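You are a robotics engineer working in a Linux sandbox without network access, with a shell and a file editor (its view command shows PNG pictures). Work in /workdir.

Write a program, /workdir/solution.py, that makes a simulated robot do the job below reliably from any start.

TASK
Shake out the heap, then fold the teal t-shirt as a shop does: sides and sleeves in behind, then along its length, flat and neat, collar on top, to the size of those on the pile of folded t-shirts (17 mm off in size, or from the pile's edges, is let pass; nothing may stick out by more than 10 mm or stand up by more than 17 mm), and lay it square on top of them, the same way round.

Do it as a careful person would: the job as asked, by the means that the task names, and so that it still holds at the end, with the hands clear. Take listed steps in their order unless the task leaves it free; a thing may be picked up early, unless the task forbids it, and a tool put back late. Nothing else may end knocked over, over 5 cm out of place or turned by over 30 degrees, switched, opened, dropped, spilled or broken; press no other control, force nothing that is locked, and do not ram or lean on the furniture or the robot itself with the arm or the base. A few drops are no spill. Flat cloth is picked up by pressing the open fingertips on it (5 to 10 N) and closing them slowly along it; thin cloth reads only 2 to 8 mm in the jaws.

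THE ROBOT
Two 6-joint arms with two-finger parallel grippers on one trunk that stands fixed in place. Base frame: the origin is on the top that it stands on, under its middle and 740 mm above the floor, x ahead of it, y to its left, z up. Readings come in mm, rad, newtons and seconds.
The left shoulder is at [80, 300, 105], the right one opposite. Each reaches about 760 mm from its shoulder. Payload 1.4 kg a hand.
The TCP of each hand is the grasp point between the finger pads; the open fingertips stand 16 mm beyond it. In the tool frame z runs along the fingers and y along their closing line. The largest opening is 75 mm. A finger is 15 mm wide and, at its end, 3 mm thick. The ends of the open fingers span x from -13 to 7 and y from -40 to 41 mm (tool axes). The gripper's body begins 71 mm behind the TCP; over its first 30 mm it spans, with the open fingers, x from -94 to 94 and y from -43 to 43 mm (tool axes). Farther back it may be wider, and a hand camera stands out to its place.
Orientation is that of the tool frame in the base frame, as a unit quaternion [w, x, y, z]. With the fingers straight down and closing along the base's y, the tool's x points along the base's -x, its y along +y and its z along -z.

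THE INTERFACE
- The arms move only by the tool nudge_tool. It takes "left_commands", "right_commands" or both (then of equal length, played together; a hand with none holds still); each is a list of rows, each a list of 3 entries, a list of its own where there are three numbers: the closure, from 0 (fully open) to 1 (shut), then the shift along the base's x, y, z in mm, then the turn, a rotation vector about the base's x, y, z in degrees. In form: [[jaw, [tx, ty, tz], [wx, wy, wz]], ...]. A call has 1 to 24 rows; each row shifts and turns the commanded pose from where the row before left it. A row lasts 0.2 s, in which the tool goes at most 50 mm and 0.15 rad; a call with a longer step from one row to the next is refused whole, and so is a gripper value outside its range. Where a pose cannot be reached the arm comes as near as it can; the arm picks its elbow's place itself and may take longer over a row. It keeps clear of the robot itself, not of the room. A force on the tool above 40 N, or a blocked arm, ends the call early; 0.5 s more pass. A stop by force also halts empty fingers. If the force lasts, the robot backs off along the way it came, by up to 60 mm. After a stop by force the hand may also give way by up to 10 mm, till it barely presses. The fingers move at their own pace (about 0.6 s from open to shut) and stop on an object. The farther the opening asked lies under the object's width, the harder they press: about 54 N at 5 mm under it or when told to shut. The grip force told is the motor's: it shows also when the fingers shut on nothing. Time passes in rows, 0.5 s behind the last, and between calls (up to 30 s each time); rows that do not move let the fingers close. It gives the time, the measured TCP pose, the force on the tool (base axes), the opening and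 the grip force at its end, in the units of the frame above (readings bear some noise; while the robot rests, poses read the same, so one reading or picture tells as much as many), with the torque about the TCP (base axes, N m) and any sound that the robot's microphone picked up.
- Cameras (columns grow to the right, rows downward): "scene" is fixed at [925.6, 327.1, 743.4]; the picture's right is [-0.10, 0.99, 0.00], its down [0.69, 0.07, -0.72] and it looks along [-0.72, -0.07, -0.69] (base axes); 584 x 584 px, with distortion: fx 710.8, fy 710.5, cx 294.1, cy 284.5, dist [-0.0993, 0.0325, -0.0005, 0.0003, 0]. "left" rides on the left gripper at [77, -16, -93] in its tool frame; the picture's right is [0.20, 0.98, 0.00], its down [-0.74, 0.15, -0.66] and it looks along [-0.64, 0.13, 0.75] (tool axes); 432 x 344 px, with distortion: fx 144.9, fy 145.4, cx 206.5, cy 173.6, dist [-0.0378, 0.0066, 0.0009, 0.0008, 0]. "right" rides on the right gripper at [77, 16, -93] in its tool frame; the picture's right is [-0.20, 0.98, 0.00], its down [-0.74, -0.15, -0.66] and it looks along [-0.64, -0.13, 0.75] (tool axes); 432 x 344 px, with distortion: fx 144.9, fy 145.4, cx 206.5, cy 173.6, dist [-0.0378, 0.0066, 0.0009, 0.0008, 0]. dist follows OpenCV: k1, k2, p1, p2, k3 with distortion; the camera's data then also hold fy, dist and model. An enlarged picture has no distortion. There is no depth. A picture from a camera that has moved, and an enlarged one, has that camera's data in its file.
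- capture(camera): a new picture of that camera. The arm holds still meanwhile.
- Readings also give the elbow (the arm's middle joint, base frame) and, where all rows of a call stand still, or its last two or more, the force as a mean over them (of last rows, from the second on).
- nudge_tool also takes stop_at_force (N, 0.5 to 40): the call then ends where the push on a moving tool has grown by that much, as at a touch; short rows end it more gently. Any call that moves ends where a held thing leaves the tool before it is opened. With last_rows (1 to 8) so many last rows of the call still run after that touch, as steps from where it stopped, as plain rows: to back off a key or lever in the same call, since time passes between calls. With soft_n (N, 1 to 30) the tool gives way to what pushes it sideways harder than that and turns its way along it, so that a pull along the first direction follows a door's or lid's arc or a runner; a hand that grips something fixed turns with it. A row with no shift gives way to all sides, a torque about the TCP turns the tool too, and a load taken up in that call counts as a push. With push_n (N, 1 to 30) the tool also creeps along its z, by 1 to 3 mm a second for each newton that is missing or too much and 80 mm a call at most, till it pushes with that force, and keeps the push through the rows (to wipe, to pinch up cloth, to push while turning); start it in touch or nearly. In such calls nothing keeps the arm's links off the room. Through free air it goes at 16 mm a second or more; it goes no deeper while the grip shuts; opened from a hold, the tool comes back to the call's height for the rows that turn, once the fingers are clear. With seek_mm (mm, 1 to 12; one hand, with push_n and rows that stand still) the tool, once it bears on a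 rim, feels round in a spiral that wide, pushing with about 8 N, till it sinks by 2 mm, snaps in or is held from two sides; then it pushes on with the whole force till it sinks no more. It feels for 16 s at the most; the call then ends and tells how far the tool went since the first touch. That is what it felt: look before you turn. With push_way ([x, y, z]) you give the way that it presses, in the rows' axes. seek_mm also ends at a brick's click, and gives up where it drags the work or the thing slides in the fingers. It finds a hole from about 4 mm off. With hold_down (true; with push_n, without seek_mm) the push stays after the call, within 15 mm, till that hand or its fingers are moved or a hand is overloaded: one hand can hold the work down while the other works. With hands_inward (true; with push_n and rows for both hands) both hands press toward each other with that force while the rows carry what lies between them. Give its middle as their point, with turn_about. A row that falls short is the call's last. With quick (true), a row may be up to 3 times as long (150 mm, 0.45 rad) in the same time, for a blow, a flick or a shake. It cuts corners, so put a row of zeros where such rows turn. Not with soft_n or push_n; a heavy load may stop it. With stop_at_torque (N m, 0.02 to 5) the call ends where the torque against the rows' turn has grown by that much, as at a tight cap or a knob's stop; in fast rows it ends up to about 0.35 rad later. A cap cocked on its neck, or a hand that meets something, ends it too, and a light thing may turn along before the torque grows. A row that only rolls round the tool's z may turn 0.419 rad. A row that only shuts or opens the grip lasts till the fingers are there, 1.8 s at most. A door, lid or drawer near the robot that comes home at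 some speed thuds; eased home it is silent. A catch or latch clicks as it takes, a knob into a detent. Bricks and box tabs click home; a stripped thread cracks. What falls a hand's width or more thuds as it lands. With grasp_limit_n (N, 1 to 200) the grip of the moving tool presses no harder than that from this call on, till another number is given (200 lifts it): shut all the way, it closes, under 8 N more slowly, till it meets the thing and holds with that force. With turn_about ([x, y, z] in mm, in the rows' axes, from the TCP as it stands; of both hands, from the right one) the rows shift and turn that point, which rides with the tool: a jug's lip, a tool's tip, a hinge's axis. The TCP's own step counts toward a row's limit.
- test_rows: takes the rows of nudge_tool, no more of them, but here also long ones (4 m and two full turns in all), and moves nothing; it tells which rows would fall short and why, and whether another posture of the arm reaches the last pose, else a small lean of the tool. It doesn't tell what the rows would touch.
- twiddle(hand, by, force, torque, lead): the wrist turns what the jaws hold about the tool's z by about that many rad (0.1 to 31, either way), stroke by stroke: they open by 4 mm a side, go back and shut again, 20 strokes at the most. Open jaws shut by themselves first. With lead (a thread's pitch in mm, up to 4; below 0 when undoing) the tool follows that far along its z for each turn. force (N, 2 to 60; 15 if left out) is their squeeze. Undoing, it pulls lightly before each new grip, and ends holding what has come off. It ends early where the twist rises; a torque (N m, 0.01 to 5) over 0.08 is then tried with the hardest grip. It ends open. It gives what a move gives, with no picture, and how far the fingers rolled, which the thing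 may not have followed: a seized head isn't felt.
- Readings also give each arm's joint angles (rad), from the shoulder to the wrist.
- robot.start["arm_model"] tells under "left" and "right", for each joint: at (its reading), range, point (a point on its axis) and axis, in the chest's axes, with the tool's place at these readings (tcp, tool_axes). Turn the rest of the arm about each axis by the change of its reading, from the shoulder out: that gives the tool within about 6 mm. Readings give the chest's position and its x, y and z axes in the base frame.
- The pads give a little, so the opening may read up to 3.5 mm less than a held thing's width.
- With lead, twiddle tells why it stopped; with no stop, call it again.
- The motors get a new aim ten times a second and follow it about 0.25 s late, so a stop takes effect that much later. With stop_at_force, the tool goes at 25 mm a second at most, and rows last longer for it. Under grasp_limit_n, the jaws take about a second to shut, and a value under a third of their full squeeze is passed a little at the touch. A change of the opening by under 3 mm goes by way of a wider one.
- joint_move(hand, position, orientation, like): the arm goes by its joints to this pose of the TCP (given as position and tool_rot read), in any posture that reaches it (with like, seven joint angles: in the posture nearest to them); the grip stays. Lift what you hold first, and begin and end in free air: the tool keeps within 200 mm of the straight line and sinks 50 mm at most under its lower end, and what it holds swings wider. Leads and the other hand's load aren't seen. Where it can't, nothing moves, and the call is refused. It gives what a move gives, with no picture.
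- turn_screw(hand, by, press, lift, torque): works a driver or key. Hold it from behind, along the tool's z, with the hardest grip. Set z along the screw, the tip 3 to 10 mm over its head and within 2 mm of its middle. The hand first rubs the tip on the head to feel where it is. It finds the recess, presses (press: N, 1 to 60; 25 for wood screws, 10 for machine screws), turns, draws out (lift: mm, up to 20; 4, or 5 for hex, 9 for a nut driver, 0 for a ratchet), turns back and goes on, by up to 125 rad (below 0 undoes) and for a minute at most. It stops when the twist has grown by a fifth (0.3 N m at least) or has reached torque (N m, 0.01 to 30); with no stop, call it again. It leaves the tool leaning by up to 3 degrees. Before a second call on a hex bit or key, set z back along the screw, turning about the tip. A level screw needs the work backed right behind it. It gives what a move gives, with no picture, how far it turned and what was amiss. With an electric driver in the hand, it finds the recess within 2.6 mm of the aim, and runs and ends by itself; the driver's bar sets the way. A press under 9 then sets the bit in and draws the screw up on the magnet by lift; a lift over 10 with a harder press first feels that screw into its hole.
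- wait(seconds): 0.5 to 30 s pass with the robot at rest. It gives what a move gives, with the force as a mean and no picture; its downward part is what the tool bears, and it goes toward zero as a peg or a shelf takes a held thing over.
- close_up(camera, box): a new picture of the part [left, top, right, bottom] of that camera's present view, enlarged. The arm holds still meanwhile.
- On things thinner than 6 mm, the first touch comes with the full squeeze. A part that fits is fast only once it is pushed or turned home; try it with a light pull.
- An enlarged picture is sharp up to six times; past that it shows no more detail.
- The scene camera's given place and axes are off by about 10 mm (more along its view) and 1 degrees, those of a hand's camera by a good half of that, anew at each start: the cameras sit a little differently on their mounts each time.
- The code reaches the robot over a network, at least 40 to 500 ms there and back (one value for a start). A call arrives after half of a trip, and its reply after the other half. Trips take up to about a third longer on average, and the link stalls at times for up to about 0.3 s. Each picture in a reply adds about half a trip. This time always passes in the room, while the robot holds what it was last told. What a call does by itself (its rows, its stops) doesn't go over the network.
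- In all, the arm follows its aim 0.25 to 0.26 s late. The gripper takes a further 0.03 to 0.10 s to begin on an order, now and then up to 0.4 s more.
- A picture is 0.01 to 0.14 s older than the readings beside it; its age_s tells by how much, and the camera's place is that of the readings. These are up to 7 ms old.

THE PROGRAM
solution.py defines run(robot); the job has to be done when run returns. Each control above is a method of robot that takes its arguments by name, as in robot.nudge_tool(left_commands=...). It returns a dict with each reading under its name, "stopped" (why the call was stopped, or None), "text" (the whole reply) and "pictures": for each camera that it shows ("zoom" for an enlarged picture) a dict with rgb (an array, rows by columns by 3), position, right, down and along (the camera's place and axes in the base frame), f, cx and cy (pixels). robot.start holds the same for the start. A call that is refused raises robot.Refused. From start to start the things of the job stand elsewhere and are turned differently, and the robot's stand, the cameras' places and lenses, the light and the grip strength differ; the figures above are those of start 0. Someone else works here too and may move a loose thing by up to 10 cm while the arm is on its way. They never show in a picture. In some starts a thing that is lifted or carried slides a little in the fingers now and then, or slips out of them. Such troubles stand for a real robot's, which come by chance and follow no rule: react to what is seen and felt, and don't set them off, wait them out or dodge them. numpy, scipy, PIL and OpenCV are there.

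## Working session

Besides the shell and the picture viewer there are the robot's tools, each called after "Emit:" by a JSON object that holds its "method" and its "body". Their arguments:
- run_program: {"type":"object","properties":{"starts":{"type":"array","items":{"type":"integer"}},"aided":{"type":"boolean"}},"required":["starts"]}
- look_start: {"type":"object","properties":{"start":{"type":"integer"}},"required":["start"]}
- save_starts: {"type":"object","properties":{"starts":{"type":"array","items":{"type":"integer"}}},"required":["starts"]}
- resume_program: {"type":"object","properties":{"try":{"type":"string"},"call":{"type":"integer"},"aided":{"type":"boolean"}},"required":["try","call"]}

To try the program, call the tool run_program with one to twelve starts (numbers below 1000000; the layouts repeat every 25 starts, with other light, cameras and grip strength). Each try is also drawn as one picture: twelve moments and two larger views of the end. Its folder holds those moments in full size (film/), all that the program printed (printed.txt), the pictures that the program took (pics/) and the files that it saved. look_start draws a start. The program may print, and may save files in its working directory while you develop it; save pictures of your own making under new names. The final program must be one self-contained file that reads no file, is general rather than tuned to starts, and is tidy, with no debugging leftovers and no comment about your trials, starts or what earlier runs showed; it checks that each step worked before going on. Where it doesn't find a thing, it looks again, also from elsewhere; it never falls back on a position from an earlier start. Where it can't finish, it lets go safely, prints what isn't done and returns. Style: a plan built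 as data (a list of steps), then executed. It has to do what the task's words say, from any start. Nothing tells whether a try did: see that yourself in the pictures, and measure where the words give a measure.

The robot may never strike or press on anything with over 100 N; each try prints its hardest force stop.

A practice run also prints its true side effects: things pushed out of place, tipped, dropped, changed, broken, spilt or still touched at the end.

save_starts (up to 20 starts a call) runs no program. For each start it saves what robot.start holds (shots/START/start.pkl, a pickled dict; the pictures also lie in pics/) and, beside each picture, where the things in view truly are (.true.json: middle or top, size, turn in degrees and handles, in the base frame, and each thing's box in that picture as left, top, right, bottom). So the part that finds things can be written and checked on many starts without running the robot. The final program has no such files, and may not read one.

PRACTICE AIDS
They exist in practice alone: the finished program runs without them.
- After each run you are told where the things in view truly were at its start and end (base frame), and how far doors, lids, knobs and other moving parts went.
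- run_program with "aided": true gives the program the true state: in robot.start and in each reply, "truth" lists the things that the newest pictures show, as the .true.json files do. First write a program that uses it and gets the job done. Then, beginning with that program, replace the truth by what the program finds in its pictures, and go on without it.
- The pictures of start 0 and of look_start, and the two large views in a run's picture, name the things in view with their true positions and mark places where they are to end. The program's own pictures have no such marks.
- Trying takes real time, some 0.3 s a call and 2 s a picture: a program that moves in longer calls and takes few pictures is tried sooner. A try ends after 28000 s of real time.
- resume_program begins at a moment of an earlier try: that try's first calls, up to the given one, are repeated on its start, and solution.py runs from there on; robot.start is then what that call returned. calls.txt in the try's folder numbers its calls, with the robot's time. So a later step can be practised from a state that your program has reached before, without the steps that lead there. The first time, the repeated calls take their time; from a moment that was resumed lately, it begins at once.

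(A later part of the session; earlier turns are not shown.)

View /workdir/dev/m1.png

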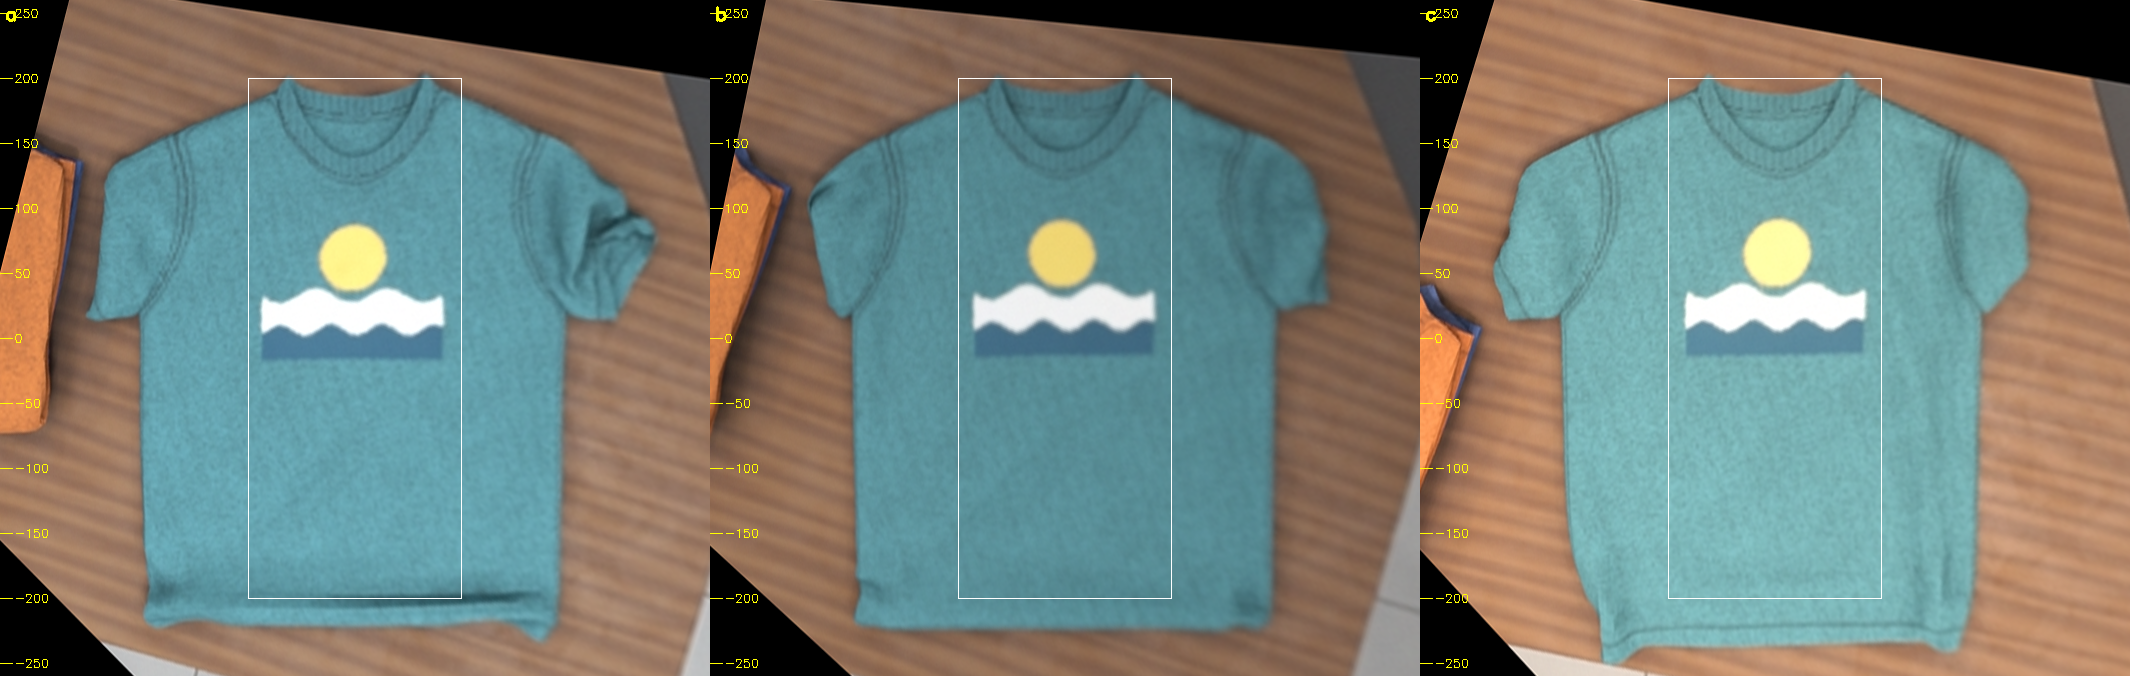

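```bash
cd /workdir/dev; ls; wc -l src/*; cat src/g_job.py
```

```text
__pycache__
arm.py
bot2.py
bot3.py
bot4.py
build.py
built.py
exp_final1.py
fitcol.py
geo.py
hooks.py
jerr.py
kin.py
lg.sh
m1.png
m2.png
manh.py
mock.py
mont.py
rect.py
replay.py
see.py
src
src_048
src_050
src_052
srect.py
survey_search.py
t1.py
tops.py
two.sh
vw.py
x_aided.py
x_final.py
x_probe.py
x_probe2.py
x_probe3.py
x_var.py
  259 src/a_model.py
  176 src/b_arms.py
  221 src/c_eyes.py
  130 src/d_things.py
   64 src/e_shirt.py
  170 src/f_bench.py
  254 src/g_job.py
   42 src/h_run.py
 1316 total
# ------------------------------------------------------------------ the job

Step = collections.namedtuple('Step', 'name needs act')     # needs() gives what act works on, or None


def distance(first, second):
    return np.linalg.norm(first[:2] - second[:2])


class Job(Bench):
    """The steps by which the shirt gets from the heap onto the pile."""

    def __init__(self, robot):
        super().__init__(robot)
        self.side = 1                   # 1 where the pile lies to the right of the free table, else -1
        self.laid = None                # the frame in which the last step left the cloth, and how many hands held it

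    def survey(self):
        views = self.eyes.calibrate()
        self.top = free_top(self.eyes, views)
        self.pile = self.planner.pile = Pile(self.eyes, views)
        self.side = 1 if self.pile.frame.origin[1] < 0 else -1
        keep('survey', top=self.top, pile=dict(self.pile.__dict__, frame=(self.pile.frame.origin, self.pile.frame.angle)), errors=self.eyes.errors, wood=self.eyes.wood)  #dev
        trace(_time.ctime(), 'pile', _f(self.pile.frame.origin), round(self.pile.frame.angle), round(self.pile.length), round(self.pile.width), self.pile.height)  #dev
        self.find_cloth(Cloth(self.eyes, views, 4).middle)

    def creases(self):
        """For the hand at the collar and the one at the hem, how far the side creases lie from the shirt's axis."""
        return dict(zip(HANDS[::self.side], (self.pile.width / 2 + V['collar'], self.pile.width / 2 + V['hem'])))

    # what the steps need to see

    def face_down(self):
        shirt = flat_shirt(self.cloth)
        return shirt if shirt and self.cloth.print is None else None

    def loose_end(self):
        """The end to hang the cloth from: what hung lowest, one that brings the front to the top, or a pointed one."""
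        cloth, shirt = self.cloth, self.face_down()
        frame, hands = self.laid or (None, 0)
        if shirt:
            return cloth.outline[(shirt.local(cloth.outline) @ [-1, self.side]).argmax()]
        if hands:
            return cloth.outline[frame.local(cloth.outline)[:, 0].argmin()]
        if frame and cloth.chest:
            return cloth.outline[(cloth.chest.local(cloth.outline) @ [0.3, -self.side]).argmax()]
        return min(cloth.ends(), key=cloth.bluntness)

    def far_corners(self):
        """Two corners to spread the cloth by: its ends, or what hung lowest and the end that is farther from that."""
        cloth = self.cloth
        frame, hands = self.laid or (None, 0)
        if hands == 0 or (hands == 2 and cloth.area < 66000):
            return None
        corners = cloth.ends()
        if hands == 2 and not (cloth.chest and cloth.chest.ahead @ frame.ahead > 0.8):
            ahead, left = frame.local(cloth.outline).T
            lowest = cloth.outline[ahead.argmin()]
            corners = lowest, max(cloth.outline[[left.argmin(), left.argmax()]], key=lambda end: distance(end, lowest))
        corners = self.shared_out(corners)
        face_up = not cloth.chest or level(corners[1] - corners[0]) @ cloth.chest.left > 0
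        return corners if face_up and distance(*corners) > 380 and in_reach(zip(HANDS, corners), 40) else None

    def hem(self):
        """Grips at both corners of the hem."""
        found = self.cloth.area > 90000 and not self.face_down() and hem_of(self.cloth, 6)
        if not found:
            return None
        hem, half = found
        points = self.shared_out([hem(14, side * (half - 28), 2) for side in (1, -1)])
        return {hand: (point, hem.angle) for hand, point in zip(HANDS, points)} if in_reach(zip(HANDS, points)) else None

    def along_crease(self, shirt, side):
        """Grips at both ends of the crease on that side of the shirt."""
        (collar_hand, collar), (hem_hand, hem) = self.creases().items()
        spots = shirt.place(np.linspace((0, side * collar), (-450, side * hem), 226))
        footing = self.cloth.footing(spots, shirt.angle)
        if (footing > 12).sum() < 150:
            return None
        points = {collar_hand: spots[footing > 5][0], hem_hand: spots[footing > 12][-1]}
        return {hand: (level(point, 2), shirt.angle) for hand, point in points.items()} if in_reach(points.items()) else None

    def first_crease(self):
        shirt = flat_shirt(self.cloth)
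        return self.along_crease(shirt, self.side) if shirt and face_up(self.cloth, shirt) else None

    def folded_side(self, sides):
        """The shirt's frame, if it lies face up with these sides folded in along their creases."""
        collar, hem = self.creases().values()
        edges = np.concatenate([np.linspace((0, side * (collar + 4)), (-450, side * (hem + 4)), 16)[2:13] for side in sides])
        shirt, misfit = self.cloth.fitted(self.laid[0], np.r_[edges, COLLAR_MARKS])
        trace('  sides?', _f(shirt.origin[:2]), round(shirt.angle), _f(misfit), _f(extent(self.cloth, shirt)), self.cloth.print is not None and _f(shirt.local(self.cloth.print)))  #dev
        neat = np.percentile(np.abs(misfit), 90) < 18 and np.ptp(extent(self.cloth, shirt)) > SHORTEST - 10
        return shirt if neat and face_up(self.cloth, shirt) else None

    def second_crease(self):
        shirt = self.laid and self.folded_side([self.side])
        return shirt and self.along_crease(shirt, -self.side)

    def strip(self):
        return self.laid and self.folded_side([1, -1])

    def on_pile(self):
        """How the folded shirt's edges lie against the pile's, if all of them are near enough."""
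        local = self.pile.frame.local(self.cloth.outline)
        beyond = np.array([-local.min(0), local.max(0)]) - [self.pile.length / 2, self.pile.width / 2]
        trace('RESULT back,right,front,left', _f(beyond.ravel()), 'pile', round(self.pile.length), round(self.pile.width), self.pile.height); mark(outline_of(self.pile.mask), (255, 128, 0), True); final_look(self)  #dev
        return beyond if np.abs(beyond).max() < 40 else None

    # the steps

    def string_out(self, end):
        """Hang the cloth from one end and lay it out in a line: its lowest corner becomes the other end."""
        hand = min(HANDS, key=lambda each: straining(each, end) + 600 * (MIRROR[each] == self.side))
        yaw = bearing(level(end) - BASE[hand])
        point = self.lying_at(self.cloth.hold_near(end, yaw))
        far_hand = other(hand)
        angles = {angle: 0.0 for angle in range(0, 360, 10) if MIRROR[hand] * heading(angle)[1] < -0.3}
        frame = self.place_for(angles, mirrored([(20, 40), (-150, 90), (-450, 90)]),
                               [(hand, 0, 0, FARTHEST), (hand, -430, 0, FARTHEST), (far_hand, -430, 0, 560)])
        above = (level(self.cloth.middle) + frame(-400)) / 2
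        reach = level(above - BASE[hand])
        above += reach * (np.clip(np.linalg.norm(reach), 300, 480) / np.linalg.norm(reach) - 1)
        lift, lay = [point + 50 * UP, above + 590 * UP], [frame(-430, 0, 490), frame(-30, 0, 50), frame(0, 0, 15)]
        self.pinch({hand: (point, yaw)}, {hand: lift}, swing=10)
        for way in (lift, lay):
            turn = bearing(way[-1] - BASE[hand]) - bearing(self.arms.tip(hand) - BASE[hand])
            self.carry({hand: way}, step=36, turn=turn)
        self.arms.release([hand])
        self.find_cloth(frame(-230))
        return frame, 1

    def hang_and_lay(self, grips, span, path, angles, outline, later, shake=False, **manner):
        """Let the cloth hang taut between both hands, and lay it down along a path of (ahead, up) in a frame.

        That frame is chosen among the angles, for the outline and for the points that the hands must reach later."""
        way = 1 if heading(next(iter(angles)))[0] > 0 else -1
        ends = [(hand, ahead, -way * MIRROR[hand] * span / 2, farthest) for hand in HANDS
                for ahead, farthest in ((0, 620), (path[0][0], 670))]
        frame = self.place_for(angles, outline, ends + later)
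        lay = np.array([[*frame(ahead, 0, up), 90 + wrap(frame.angle + 90 * way - 90), span] for ahead, up in path])
        first, last = pose_of({hand: grip[0] for hand, grip in grips.items()}), lay[0] + [0, 0, 35, 0, 0]
        lift = [first + [0, 0, 45, 0, 0]]
        for share in (0.15, 0.4, 0.7, 1):
            pose = first + (last - first) * share
            pose[:2] += (self.cloth.middle - (first[:2] + last[:2]) / 2) * 2 * share * (1 - share)
            pose[2] = last[2] * min(1, 0.25 + 1.7 * share)
            lift.append(pose)
        self.pinch(grips, abreast([*lift, *lay]), **manner)
        self.carry(abreast(lift), step=30)
        glance(self)  #dev
        taut = distance(*(fingertips(hand, self.arms.measured(hand)) for hand in HANDS))
        last[4] = lay[:, 4] = min(span, taut + 14)
        if shake:
            self.shake(last)
        self.carry(abreast(lay), step=24)
        self.arms.release(HANDS)
        self.find_cloth(frame(path[0][0] / 2))
        return frame

    def shake(self, pose):
        still = {hand: self.arms.joints[hand] for hand in HANDS}
        raised = self.planner.route(still, abreast([pose + [0, 0, 70, 0, -10]]), 200)[0][-1]
        self.arms.play([raised, raised, still, still] * 2, quick=True)

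    def shared_out(self, corners):
        """Two corners, for the left hand and the right one."""
        def cost(pair):
            crossing = max(0, abs(wrap(bearing(pair[0] - pair[1]) - 90)) - 90)
            return sum(straining(hand, corner, 630) for hand, corner in zip(HANDS, pair)) + 5 * crossing ** 2

        return min(itertools.permutations(corners), key=cost)

    def spread(self, corners):
        """Shake the cloth by two corners and lay it out toward the robot."""
        yaw = bearing(corners[0] - corners[1])
        points = [self.lying_at(self.cloth.hold_near(corner, yaw)) for corner in corners]
        span = max(distance(*corners) + 10, SLEEVE_SPAN) - sum(map(distance, points, corners))
        lower_corners = [(hand, -290, MIRROR[hand] * 130, FARTHEST) for hand in HANDS]
        frame = self.hang_and_lay({hand: (point, yaw) for hand, point in zip(HANDS, points)}, span,
                                  [(-310, 325), (-35, 45), (0, 10)], dict.fromkeys(range(140, 221, 5), 0.0),
                                  mirrored([(10, span / 2), (-100, 160), (-310, 160)]), lower_corners, shake=True)
        return frame, 2

    def spread_from_hem(self, grips):
        """Hang the shirt from the corners of its hem and lay it out with the collar toward the robot."""
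        span, length = distance(grips['left'][0], grips['right'][0]) - 20, 411
        collar_hand, hem_hand = HANDS[::self.side]
        crease_ends = [(collar_hand, 35 - length, -90 * self.side, FARTHEST), (hem_hand, -5, -90 * self.side, 605)]
        outline = mirrored([(20, 150), (-190, 155), (-290, 190), (-length, 70)])
        frame = self.hang_and_lay(grips, span, [(-length, length + 15), (-35, 45), (0, 10)],
                                  dict.fromkeys(range(-30, 31, 3), 0.0), outline, crease_ends, inward=14)
        return frame, 0

    def fold_first_side(self, grips):
        """Hang the shirt from the line of one crease and lay it down onto the side that hangs beyond it."""
        side, half = self.side, self.pile.width / 2
        span = distance(grips['left'][0], grips['right'][0]) + 14
        best = bearing([math.copysign(1, self.pile.frame.ahead[0]), side])
        angles = {best + 90 * side + turn: 1.0 * turn ** 2 for turn in range(-30, 31, 3)}
        next_crease = [(hand, 25 - 2 * half, MIRROR[hand] * span / 2, FARTHEST) for hand in HANDS]
        outline = np.array([(25, 205), (-210, 205), (-220, 0), (-280, -110), (-210, -190), (25, -215)]) * [1, side]
        frame = self.hang_and_lay(grips, span, [(-265, 320), (-250, 255), (-35, 45), (0, 8)], angles, outline, next_crease)
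        return Frame(frame(25 - half, -side * (span / 2 + 30)), frame.angle - 90 * side), 0

    def fold_second_side(self, grips):
        """Lift the other crease over the shirt and lay it back, so that the side slides in behind."""
        collar_hand, hem_hand = HANDS[::self.side]
        lift, lay = {}, {}
        for hand, stretch, half in ((collar_hand, 7, self.creases()[collar_hand]), (hem_hand, -7, self.creases()[hem_hand])):
            crease, rise = Frame(*grips[hand]), 2 * half - 14
            peak = (rise - 12, rise + V['higher']) if hand == collar_hand else (rise - 12, rise)
            lift[hand], lay[hand] = ([crease(stretch, self.side * inward, up) for inward, up in way]
                                     for way in ([(20, 35), (80, 115), peak], [(rise, rise), (25, 32), (0, 8)]))
        self.pinch(grips, {hand: lift[hand] + lay[hand] for hand in HANDS})
        self.carry(lift, step=20)
        glance(self)  #dev
        self.carry(lay, step=15)
        self.arms.release(HANDS)
        self.find_cloth(self.laid[0](-215), 6)
        return self.laid

    def fold_onto_pile(self, shirt):
        """Lift the strip by its middle, so that it hangs doubled, and lay it on the pile with the collar's half on top."""
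        pile = self.find_pile()
        way = 1 if shirt.ahead[0] < 0 else -1
        crease, top = V['crease'] - pile.length, pile.height + 20
        grips = {hand: (shirt(crease, way * MIRROR[hand] * V['half'], 3), shirt.angle + 90) for hand in HANDS}
        first = pose_of({hand: grips[hand][0] for hand in HANDS}) + [0, 0, 0, 0, 4]
        line = first[3] + wrap(pile.frame.angle - shirt.angle)
        lay = [[*pile.frame(ahead - pile.length / 2, 0, top + up), line, first[4]]
               for ahead, up in ((246, 222), (236, 200), (77, 50), (33, 18))]
        lift = [first + [0, 0, 60, 0, 0], *np.linspace(first + [0, 0, top + 222, 0, 0], lay[0], 3)]
        leans = [0, 25 * way, 40 * way]
        self.pinch(grips, abreast(lift + lay[1:]), [0] * 4 + leans, WIDE_OPEN, 9, 12, 4.5, 60)
        self.carry(abreast(lift[:2]), step=20)
        scene_zoom(self.arms.robot, [shirt(i - 215, j, z) for i in (-150, 150) for j in (-170, 170) for z in (0, 300)])  #dev
        self.carry(abreast(lift[2:]), step=20)
        glance(self)  #dev
        self.carry(abreast(lay[1:]), step=13, leans=leans)
        trace('   ', describe(self.arms.joints)); glance(self)  #dev
        self.arms.release(HANDS, dict.fromkeys(HANDS, -45 * pile.frame.ahead + 8 * UP))
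        self.find_cloth(pile.frame.origin, top + 8)

    def recover(self):
        """After a trouble: let go, and look at the shirt anew."""
        for _ in range(4):
            try:
                self.let_go()
                return self.find_cloth(self.cloth.middle)
            except Trouble as trouble:
                print('still in trouble:', trouble)
                trace('TROUBLE again', trouble)  #dev
        raise Trouble('the hands and the shirt could not be put in order')
```

```bash
cd /workdir/dev; cat src/h_run.py; cat x_var.py; cat hooks.py; cat build.py
```

```text
MOST_STEPS = 30


def carry_out(job, plan):
    """Always take the latest step of the plan that the shirt is ready for; folds only in their order."""
    taken = []
    while len(taken) < MOST_STEPS:
        latest = max(3, taken[-1] + 1 if taken else 0)
        if len(taken) > 2 and len(set(taken[-3:])) == 1 and taken[-1] > 0:
            latest = 0
        index, subject = next((i, subject) for i in range(latest, -1, -1) if (subject := plan[i].needs()) is not None)
        if plan[index].act is None:
            return True
        if out_of_time(taken, index): return False  #dev
        print(plan[index].name)
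        trace('OP', plan[index].name, 'min', round((_time.time() - _T0) / 60))  #dev
        taken.append(index)
        try:
            job.laid = plan[index].act(subject)
        except Trouble as trouble:
            print('trouble:', trouble)
            trace('TROUBLE', trouble); glance(job)  #dev
            job.recover()
    return False


def run(robot):
    job = Job(robot)
    plan = [Step('string the heap out', job.loose_end, job.string_out),
            Step('shake it out by two corners', job.far_corners, job.spread),
            Step('lay it flat from its hem', job.hem, job.spread_from_hem),
            Step('fold the first side in behind', job.first_crease, job.fold_first_side),
            Step('fold the second side in behind', job.second_crease, job.fold_second_side),
            Step('fold it along its length onto the pile', job.strip, job.fold_onto_pile),
            Step('done', job.on_pile, None)]
    try:
        job.survey()
        done = carry_out(job, plan)
    except Trouble as trouble:
        print('giving up:', trouble)
        done = False
    print('The teal shirt lies folded on the pile.' if done else 'Not done: the teal shirt is not neatly folded on the pile.')
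_S=[0,1,3,4,6,7,8,10,12,17,20,21]; _i=_S.index(_START) if _START in _S else _START
V.update(half=(32,38,44)[_i%3],higher=(4,36)[_i//3%2],collar=(-9,-6)[_i//6%2],hem=-4,crease=-6)
CAP[:]=[36,46]
_run=run
def run(robot):
    trace('VARIANT',V)
    try: _run(robot)
    except Exception:
        import traceback; trace('CRASH',traceback.format_exc())
    trace('END min',round((_time.time()-_T0)/60))
import time as _time, pickle as _pickle, os as _os, inspect as _inspect
np.set_printoptions(linewidth=220, suppress=True)
_T=[_time.time()]; _LOG=[]; _N=[0]
def trace(*a):
    with open('log.txt','a') as f: print(*a,file=f)
def _f(v): return ','.join(str(int(round(x))) for x in v)
def trace_move(arms,rows):
    r=arms.reply; who=[f.function for f in _inspect.stack(0)[3:5]]; now=_time.time()
    extra=[l for l in r['text'].split('\n') if l and not any(l.startswith(x) for x in('left_','right_','time_s','chest','left joints','right joints','hardest','stops so','stopped'))]
    msg=f"  {who[1]}.{who[0]} t={r['time_s']} r{now-_T[0]:.0f}"; _T[0]=now
    for h in rows[0]:
        p=fingertips(h,arms.measured(h)); msg+=f" | {h[0]} {_f(p)} e {_f(p-fingertips(h,rows[-1][h][0]+arms.offset[h]) if np.abs(rows[-1][h][0]+arms.offset[h]-arms.joints[h]).max()>.3 else p-arms.tip(h))} F {_f(r[h+'_force'])} op {r[h+'_opening']}"
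    if len(rows[0])==2: msg+=f" gap {gaps(*[chain(h,arms.measured(h))[2] for h in HANDS]).min():.0f}"
    trace(msg,r['stopped'] or '',extra or '')
def describe(Q,hands=HANDS):
    out=[]
    for h in hands:
        R=chain(h,Q[h])[1]; y=ridge_of(R); out.append(f"{h[0]} yaw {y:.0f} tilt {math.degrees(math.atan2(R[:,2]@heading(y),-R[2,2])):.0f} lean {math.degrees(math.asin(R[2,1])):.0f}")
    return out
def keep(name,**things):
    _N[0]+=1; _pickle.dump(things,open(f'k{_N[0]:03d}_{name}.pkl','wb'))
def truth_of(robot,camera='scene'):
    r=robot.capture(camera=camera); return next((t for t in r.get('truth') or [] if 'teal' in t['name']),None)
def scene_zoom(robot,points):
    import sys; sys.path.insert(0,'/workdir/dev'); from geo import project
    d=_pickle.load(open('/workdir/shots/%d/start.pkl'%int(_os.getcwd().split('start')[-1]),'rb'))['pictures']['scene']; uv=project(d,np.array(points,float)); H,W=d['rgb'].shape[:2]; lo=np.clip(uv.min(0),0,[W-60,H-60]); hi=np.clip(uv.max(0),lo+50,[W,H])
    r=robot.close_up(camera='scene',box=[int(v) for v in(*lo,*hi)]); t=next((t for t in r.get('truth') or [] if 'teal' in t['name']),None)
    if t: trace('    ',str([t['own_corners'],t['neck'],t['corners']]).replace('.0','').replace(' ',''),t['lies_open'],t['top_z'])
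def record(bench,views,height):
    c=bench.cloth; t=truth_of(bench.arms.robot,views[0].hand) if AIDED[0] else None
    for v in views: v.__class__=View
    keep('cloth',views=[v.__dict__ for v in views],wood=bench.eyes.wood,height=height,truth=t,outline=c.outline,print=c.print,time=bench.arms.reply['time_s'])
    im=np.zeros(MAP.shape[:2]+(3,),np.float32); n=np.zeros(MAP.shape[:2])
    for v in views:
        tone,seen=v.from_above(height); w=seen/(np.linalg.norm(MAP-v.position[:2],axis=-1)**2+200**2)**4*1e20; im+=np.exp(tone-bench.eyes.wood[v.hand]+np.log([150,112,86]))*w[...,None]; n+=w
    im=np.clip(im/(n[...,None]+1e-9)-8,0,255).astype(np.uint8); _TOP[:]=[im]
    for p in (t['own_corners']+[t['neck']] if t else []): cv2.circle(im,tuple(to_cells(p).astype(int).tolist()),2,(255,0,0),-1)
    save_top()
    trace(f'SEEN k{_N[0]:03d} area {c.area:.0f} mid {_f(c.middle)} print {None if c.print is None else _f(c.print)}',t and (str([t['own_corners'],t['neck']]).replace('.0','').replace(' ',''),t['lies_open'],t['top_z']) or '')
def save_top(): cv2.imwrite(f'top{_N[0]:03d}.png',np.ascontiguousarray(_TOP[0].transpose(1,0,2)[70:420,170:620,::-1]))
def mark(points,colour=(255,0,255),line=False):
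    if not _TOP: return
    P=to_cells(np.array([np.asarray(p)[:2] for p in points])).round().astype(np.int32)
    if line: cv2.polylines(_TOP[0],[P],True,colour,1)
    else:
        for p in P: cv2.circle(_TOP[0],tuple(p.tolist()),4,colour,1)
    save_top()
_TOP=[]; AIDED=[True]
def glance(b):
    r=b.arms.robot.capture(camera='scene'); t=next((t for t in r.get('truth') or [] if 'teal' in t['name']),None)
    keep('glance',pic=r['pictures']['scene'],tips={h:b.arms.tip(h) for h in HANDS},truth=t)
    if r['pictures']['scene'] is not None: cv2.imwrite(f'gl{_N[0]:03d}.jpg',r['pictures']['scene']['rgb'][...,::-1])
    if t: trace(f'     gl{_N[0]:03d}',str([t['own_corners'],t['neck']]).replace('.0','').replace(' ',''),t['lies_open'],t['top_z'])
    b.glanced=t; b.scene=r['pictures']['scene']
_T0=_time.time(); _START=int(_os.getcwd().split('start')[-1]) if 'start' in _os.getcwd() else 0; V={}; CAP=[45,58]
def out_of_time(taken,index):
    m=(_time.time()-_T0)/60; return m>CAP[1] or (index<3 and m>CAP[0]-8*(2-index)) or (5 in taken and index<3)
def final_look(job):
    scene_zoom(job.arms.robot,[job.pile.frame(i,j,z) for i in(-140,140) for j in(-130,130) for z in(0,90)])
    r=job.arms.robot.capture(camera='scene'); keep('truth',truth=r.get('truth'))
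# build.py [final] [extra files]: concatenates src/*.py into solution.py
import sys,glob
final='final' in sys.argv; extra=[a for a in sys.argv[1:] if a!='final']
parts=[open(f).read() for f in sorted(glob.glob('/workdir/dev/src/*.py'))]
if final: text='\n\n'.join(''.join(l for l in p.splitlines(True) if not l.rstrip().endswith('#dev')) for p in parts)
else: text='\n\n'.join([parts[0],open('/workdir/dev/hooks.py').read()]+parts[1:]+[open(f).read() for f in extra])
open('/workdir/solution.py','w').write(text); open('/workdir/dev/built.py','w').write(text)
```

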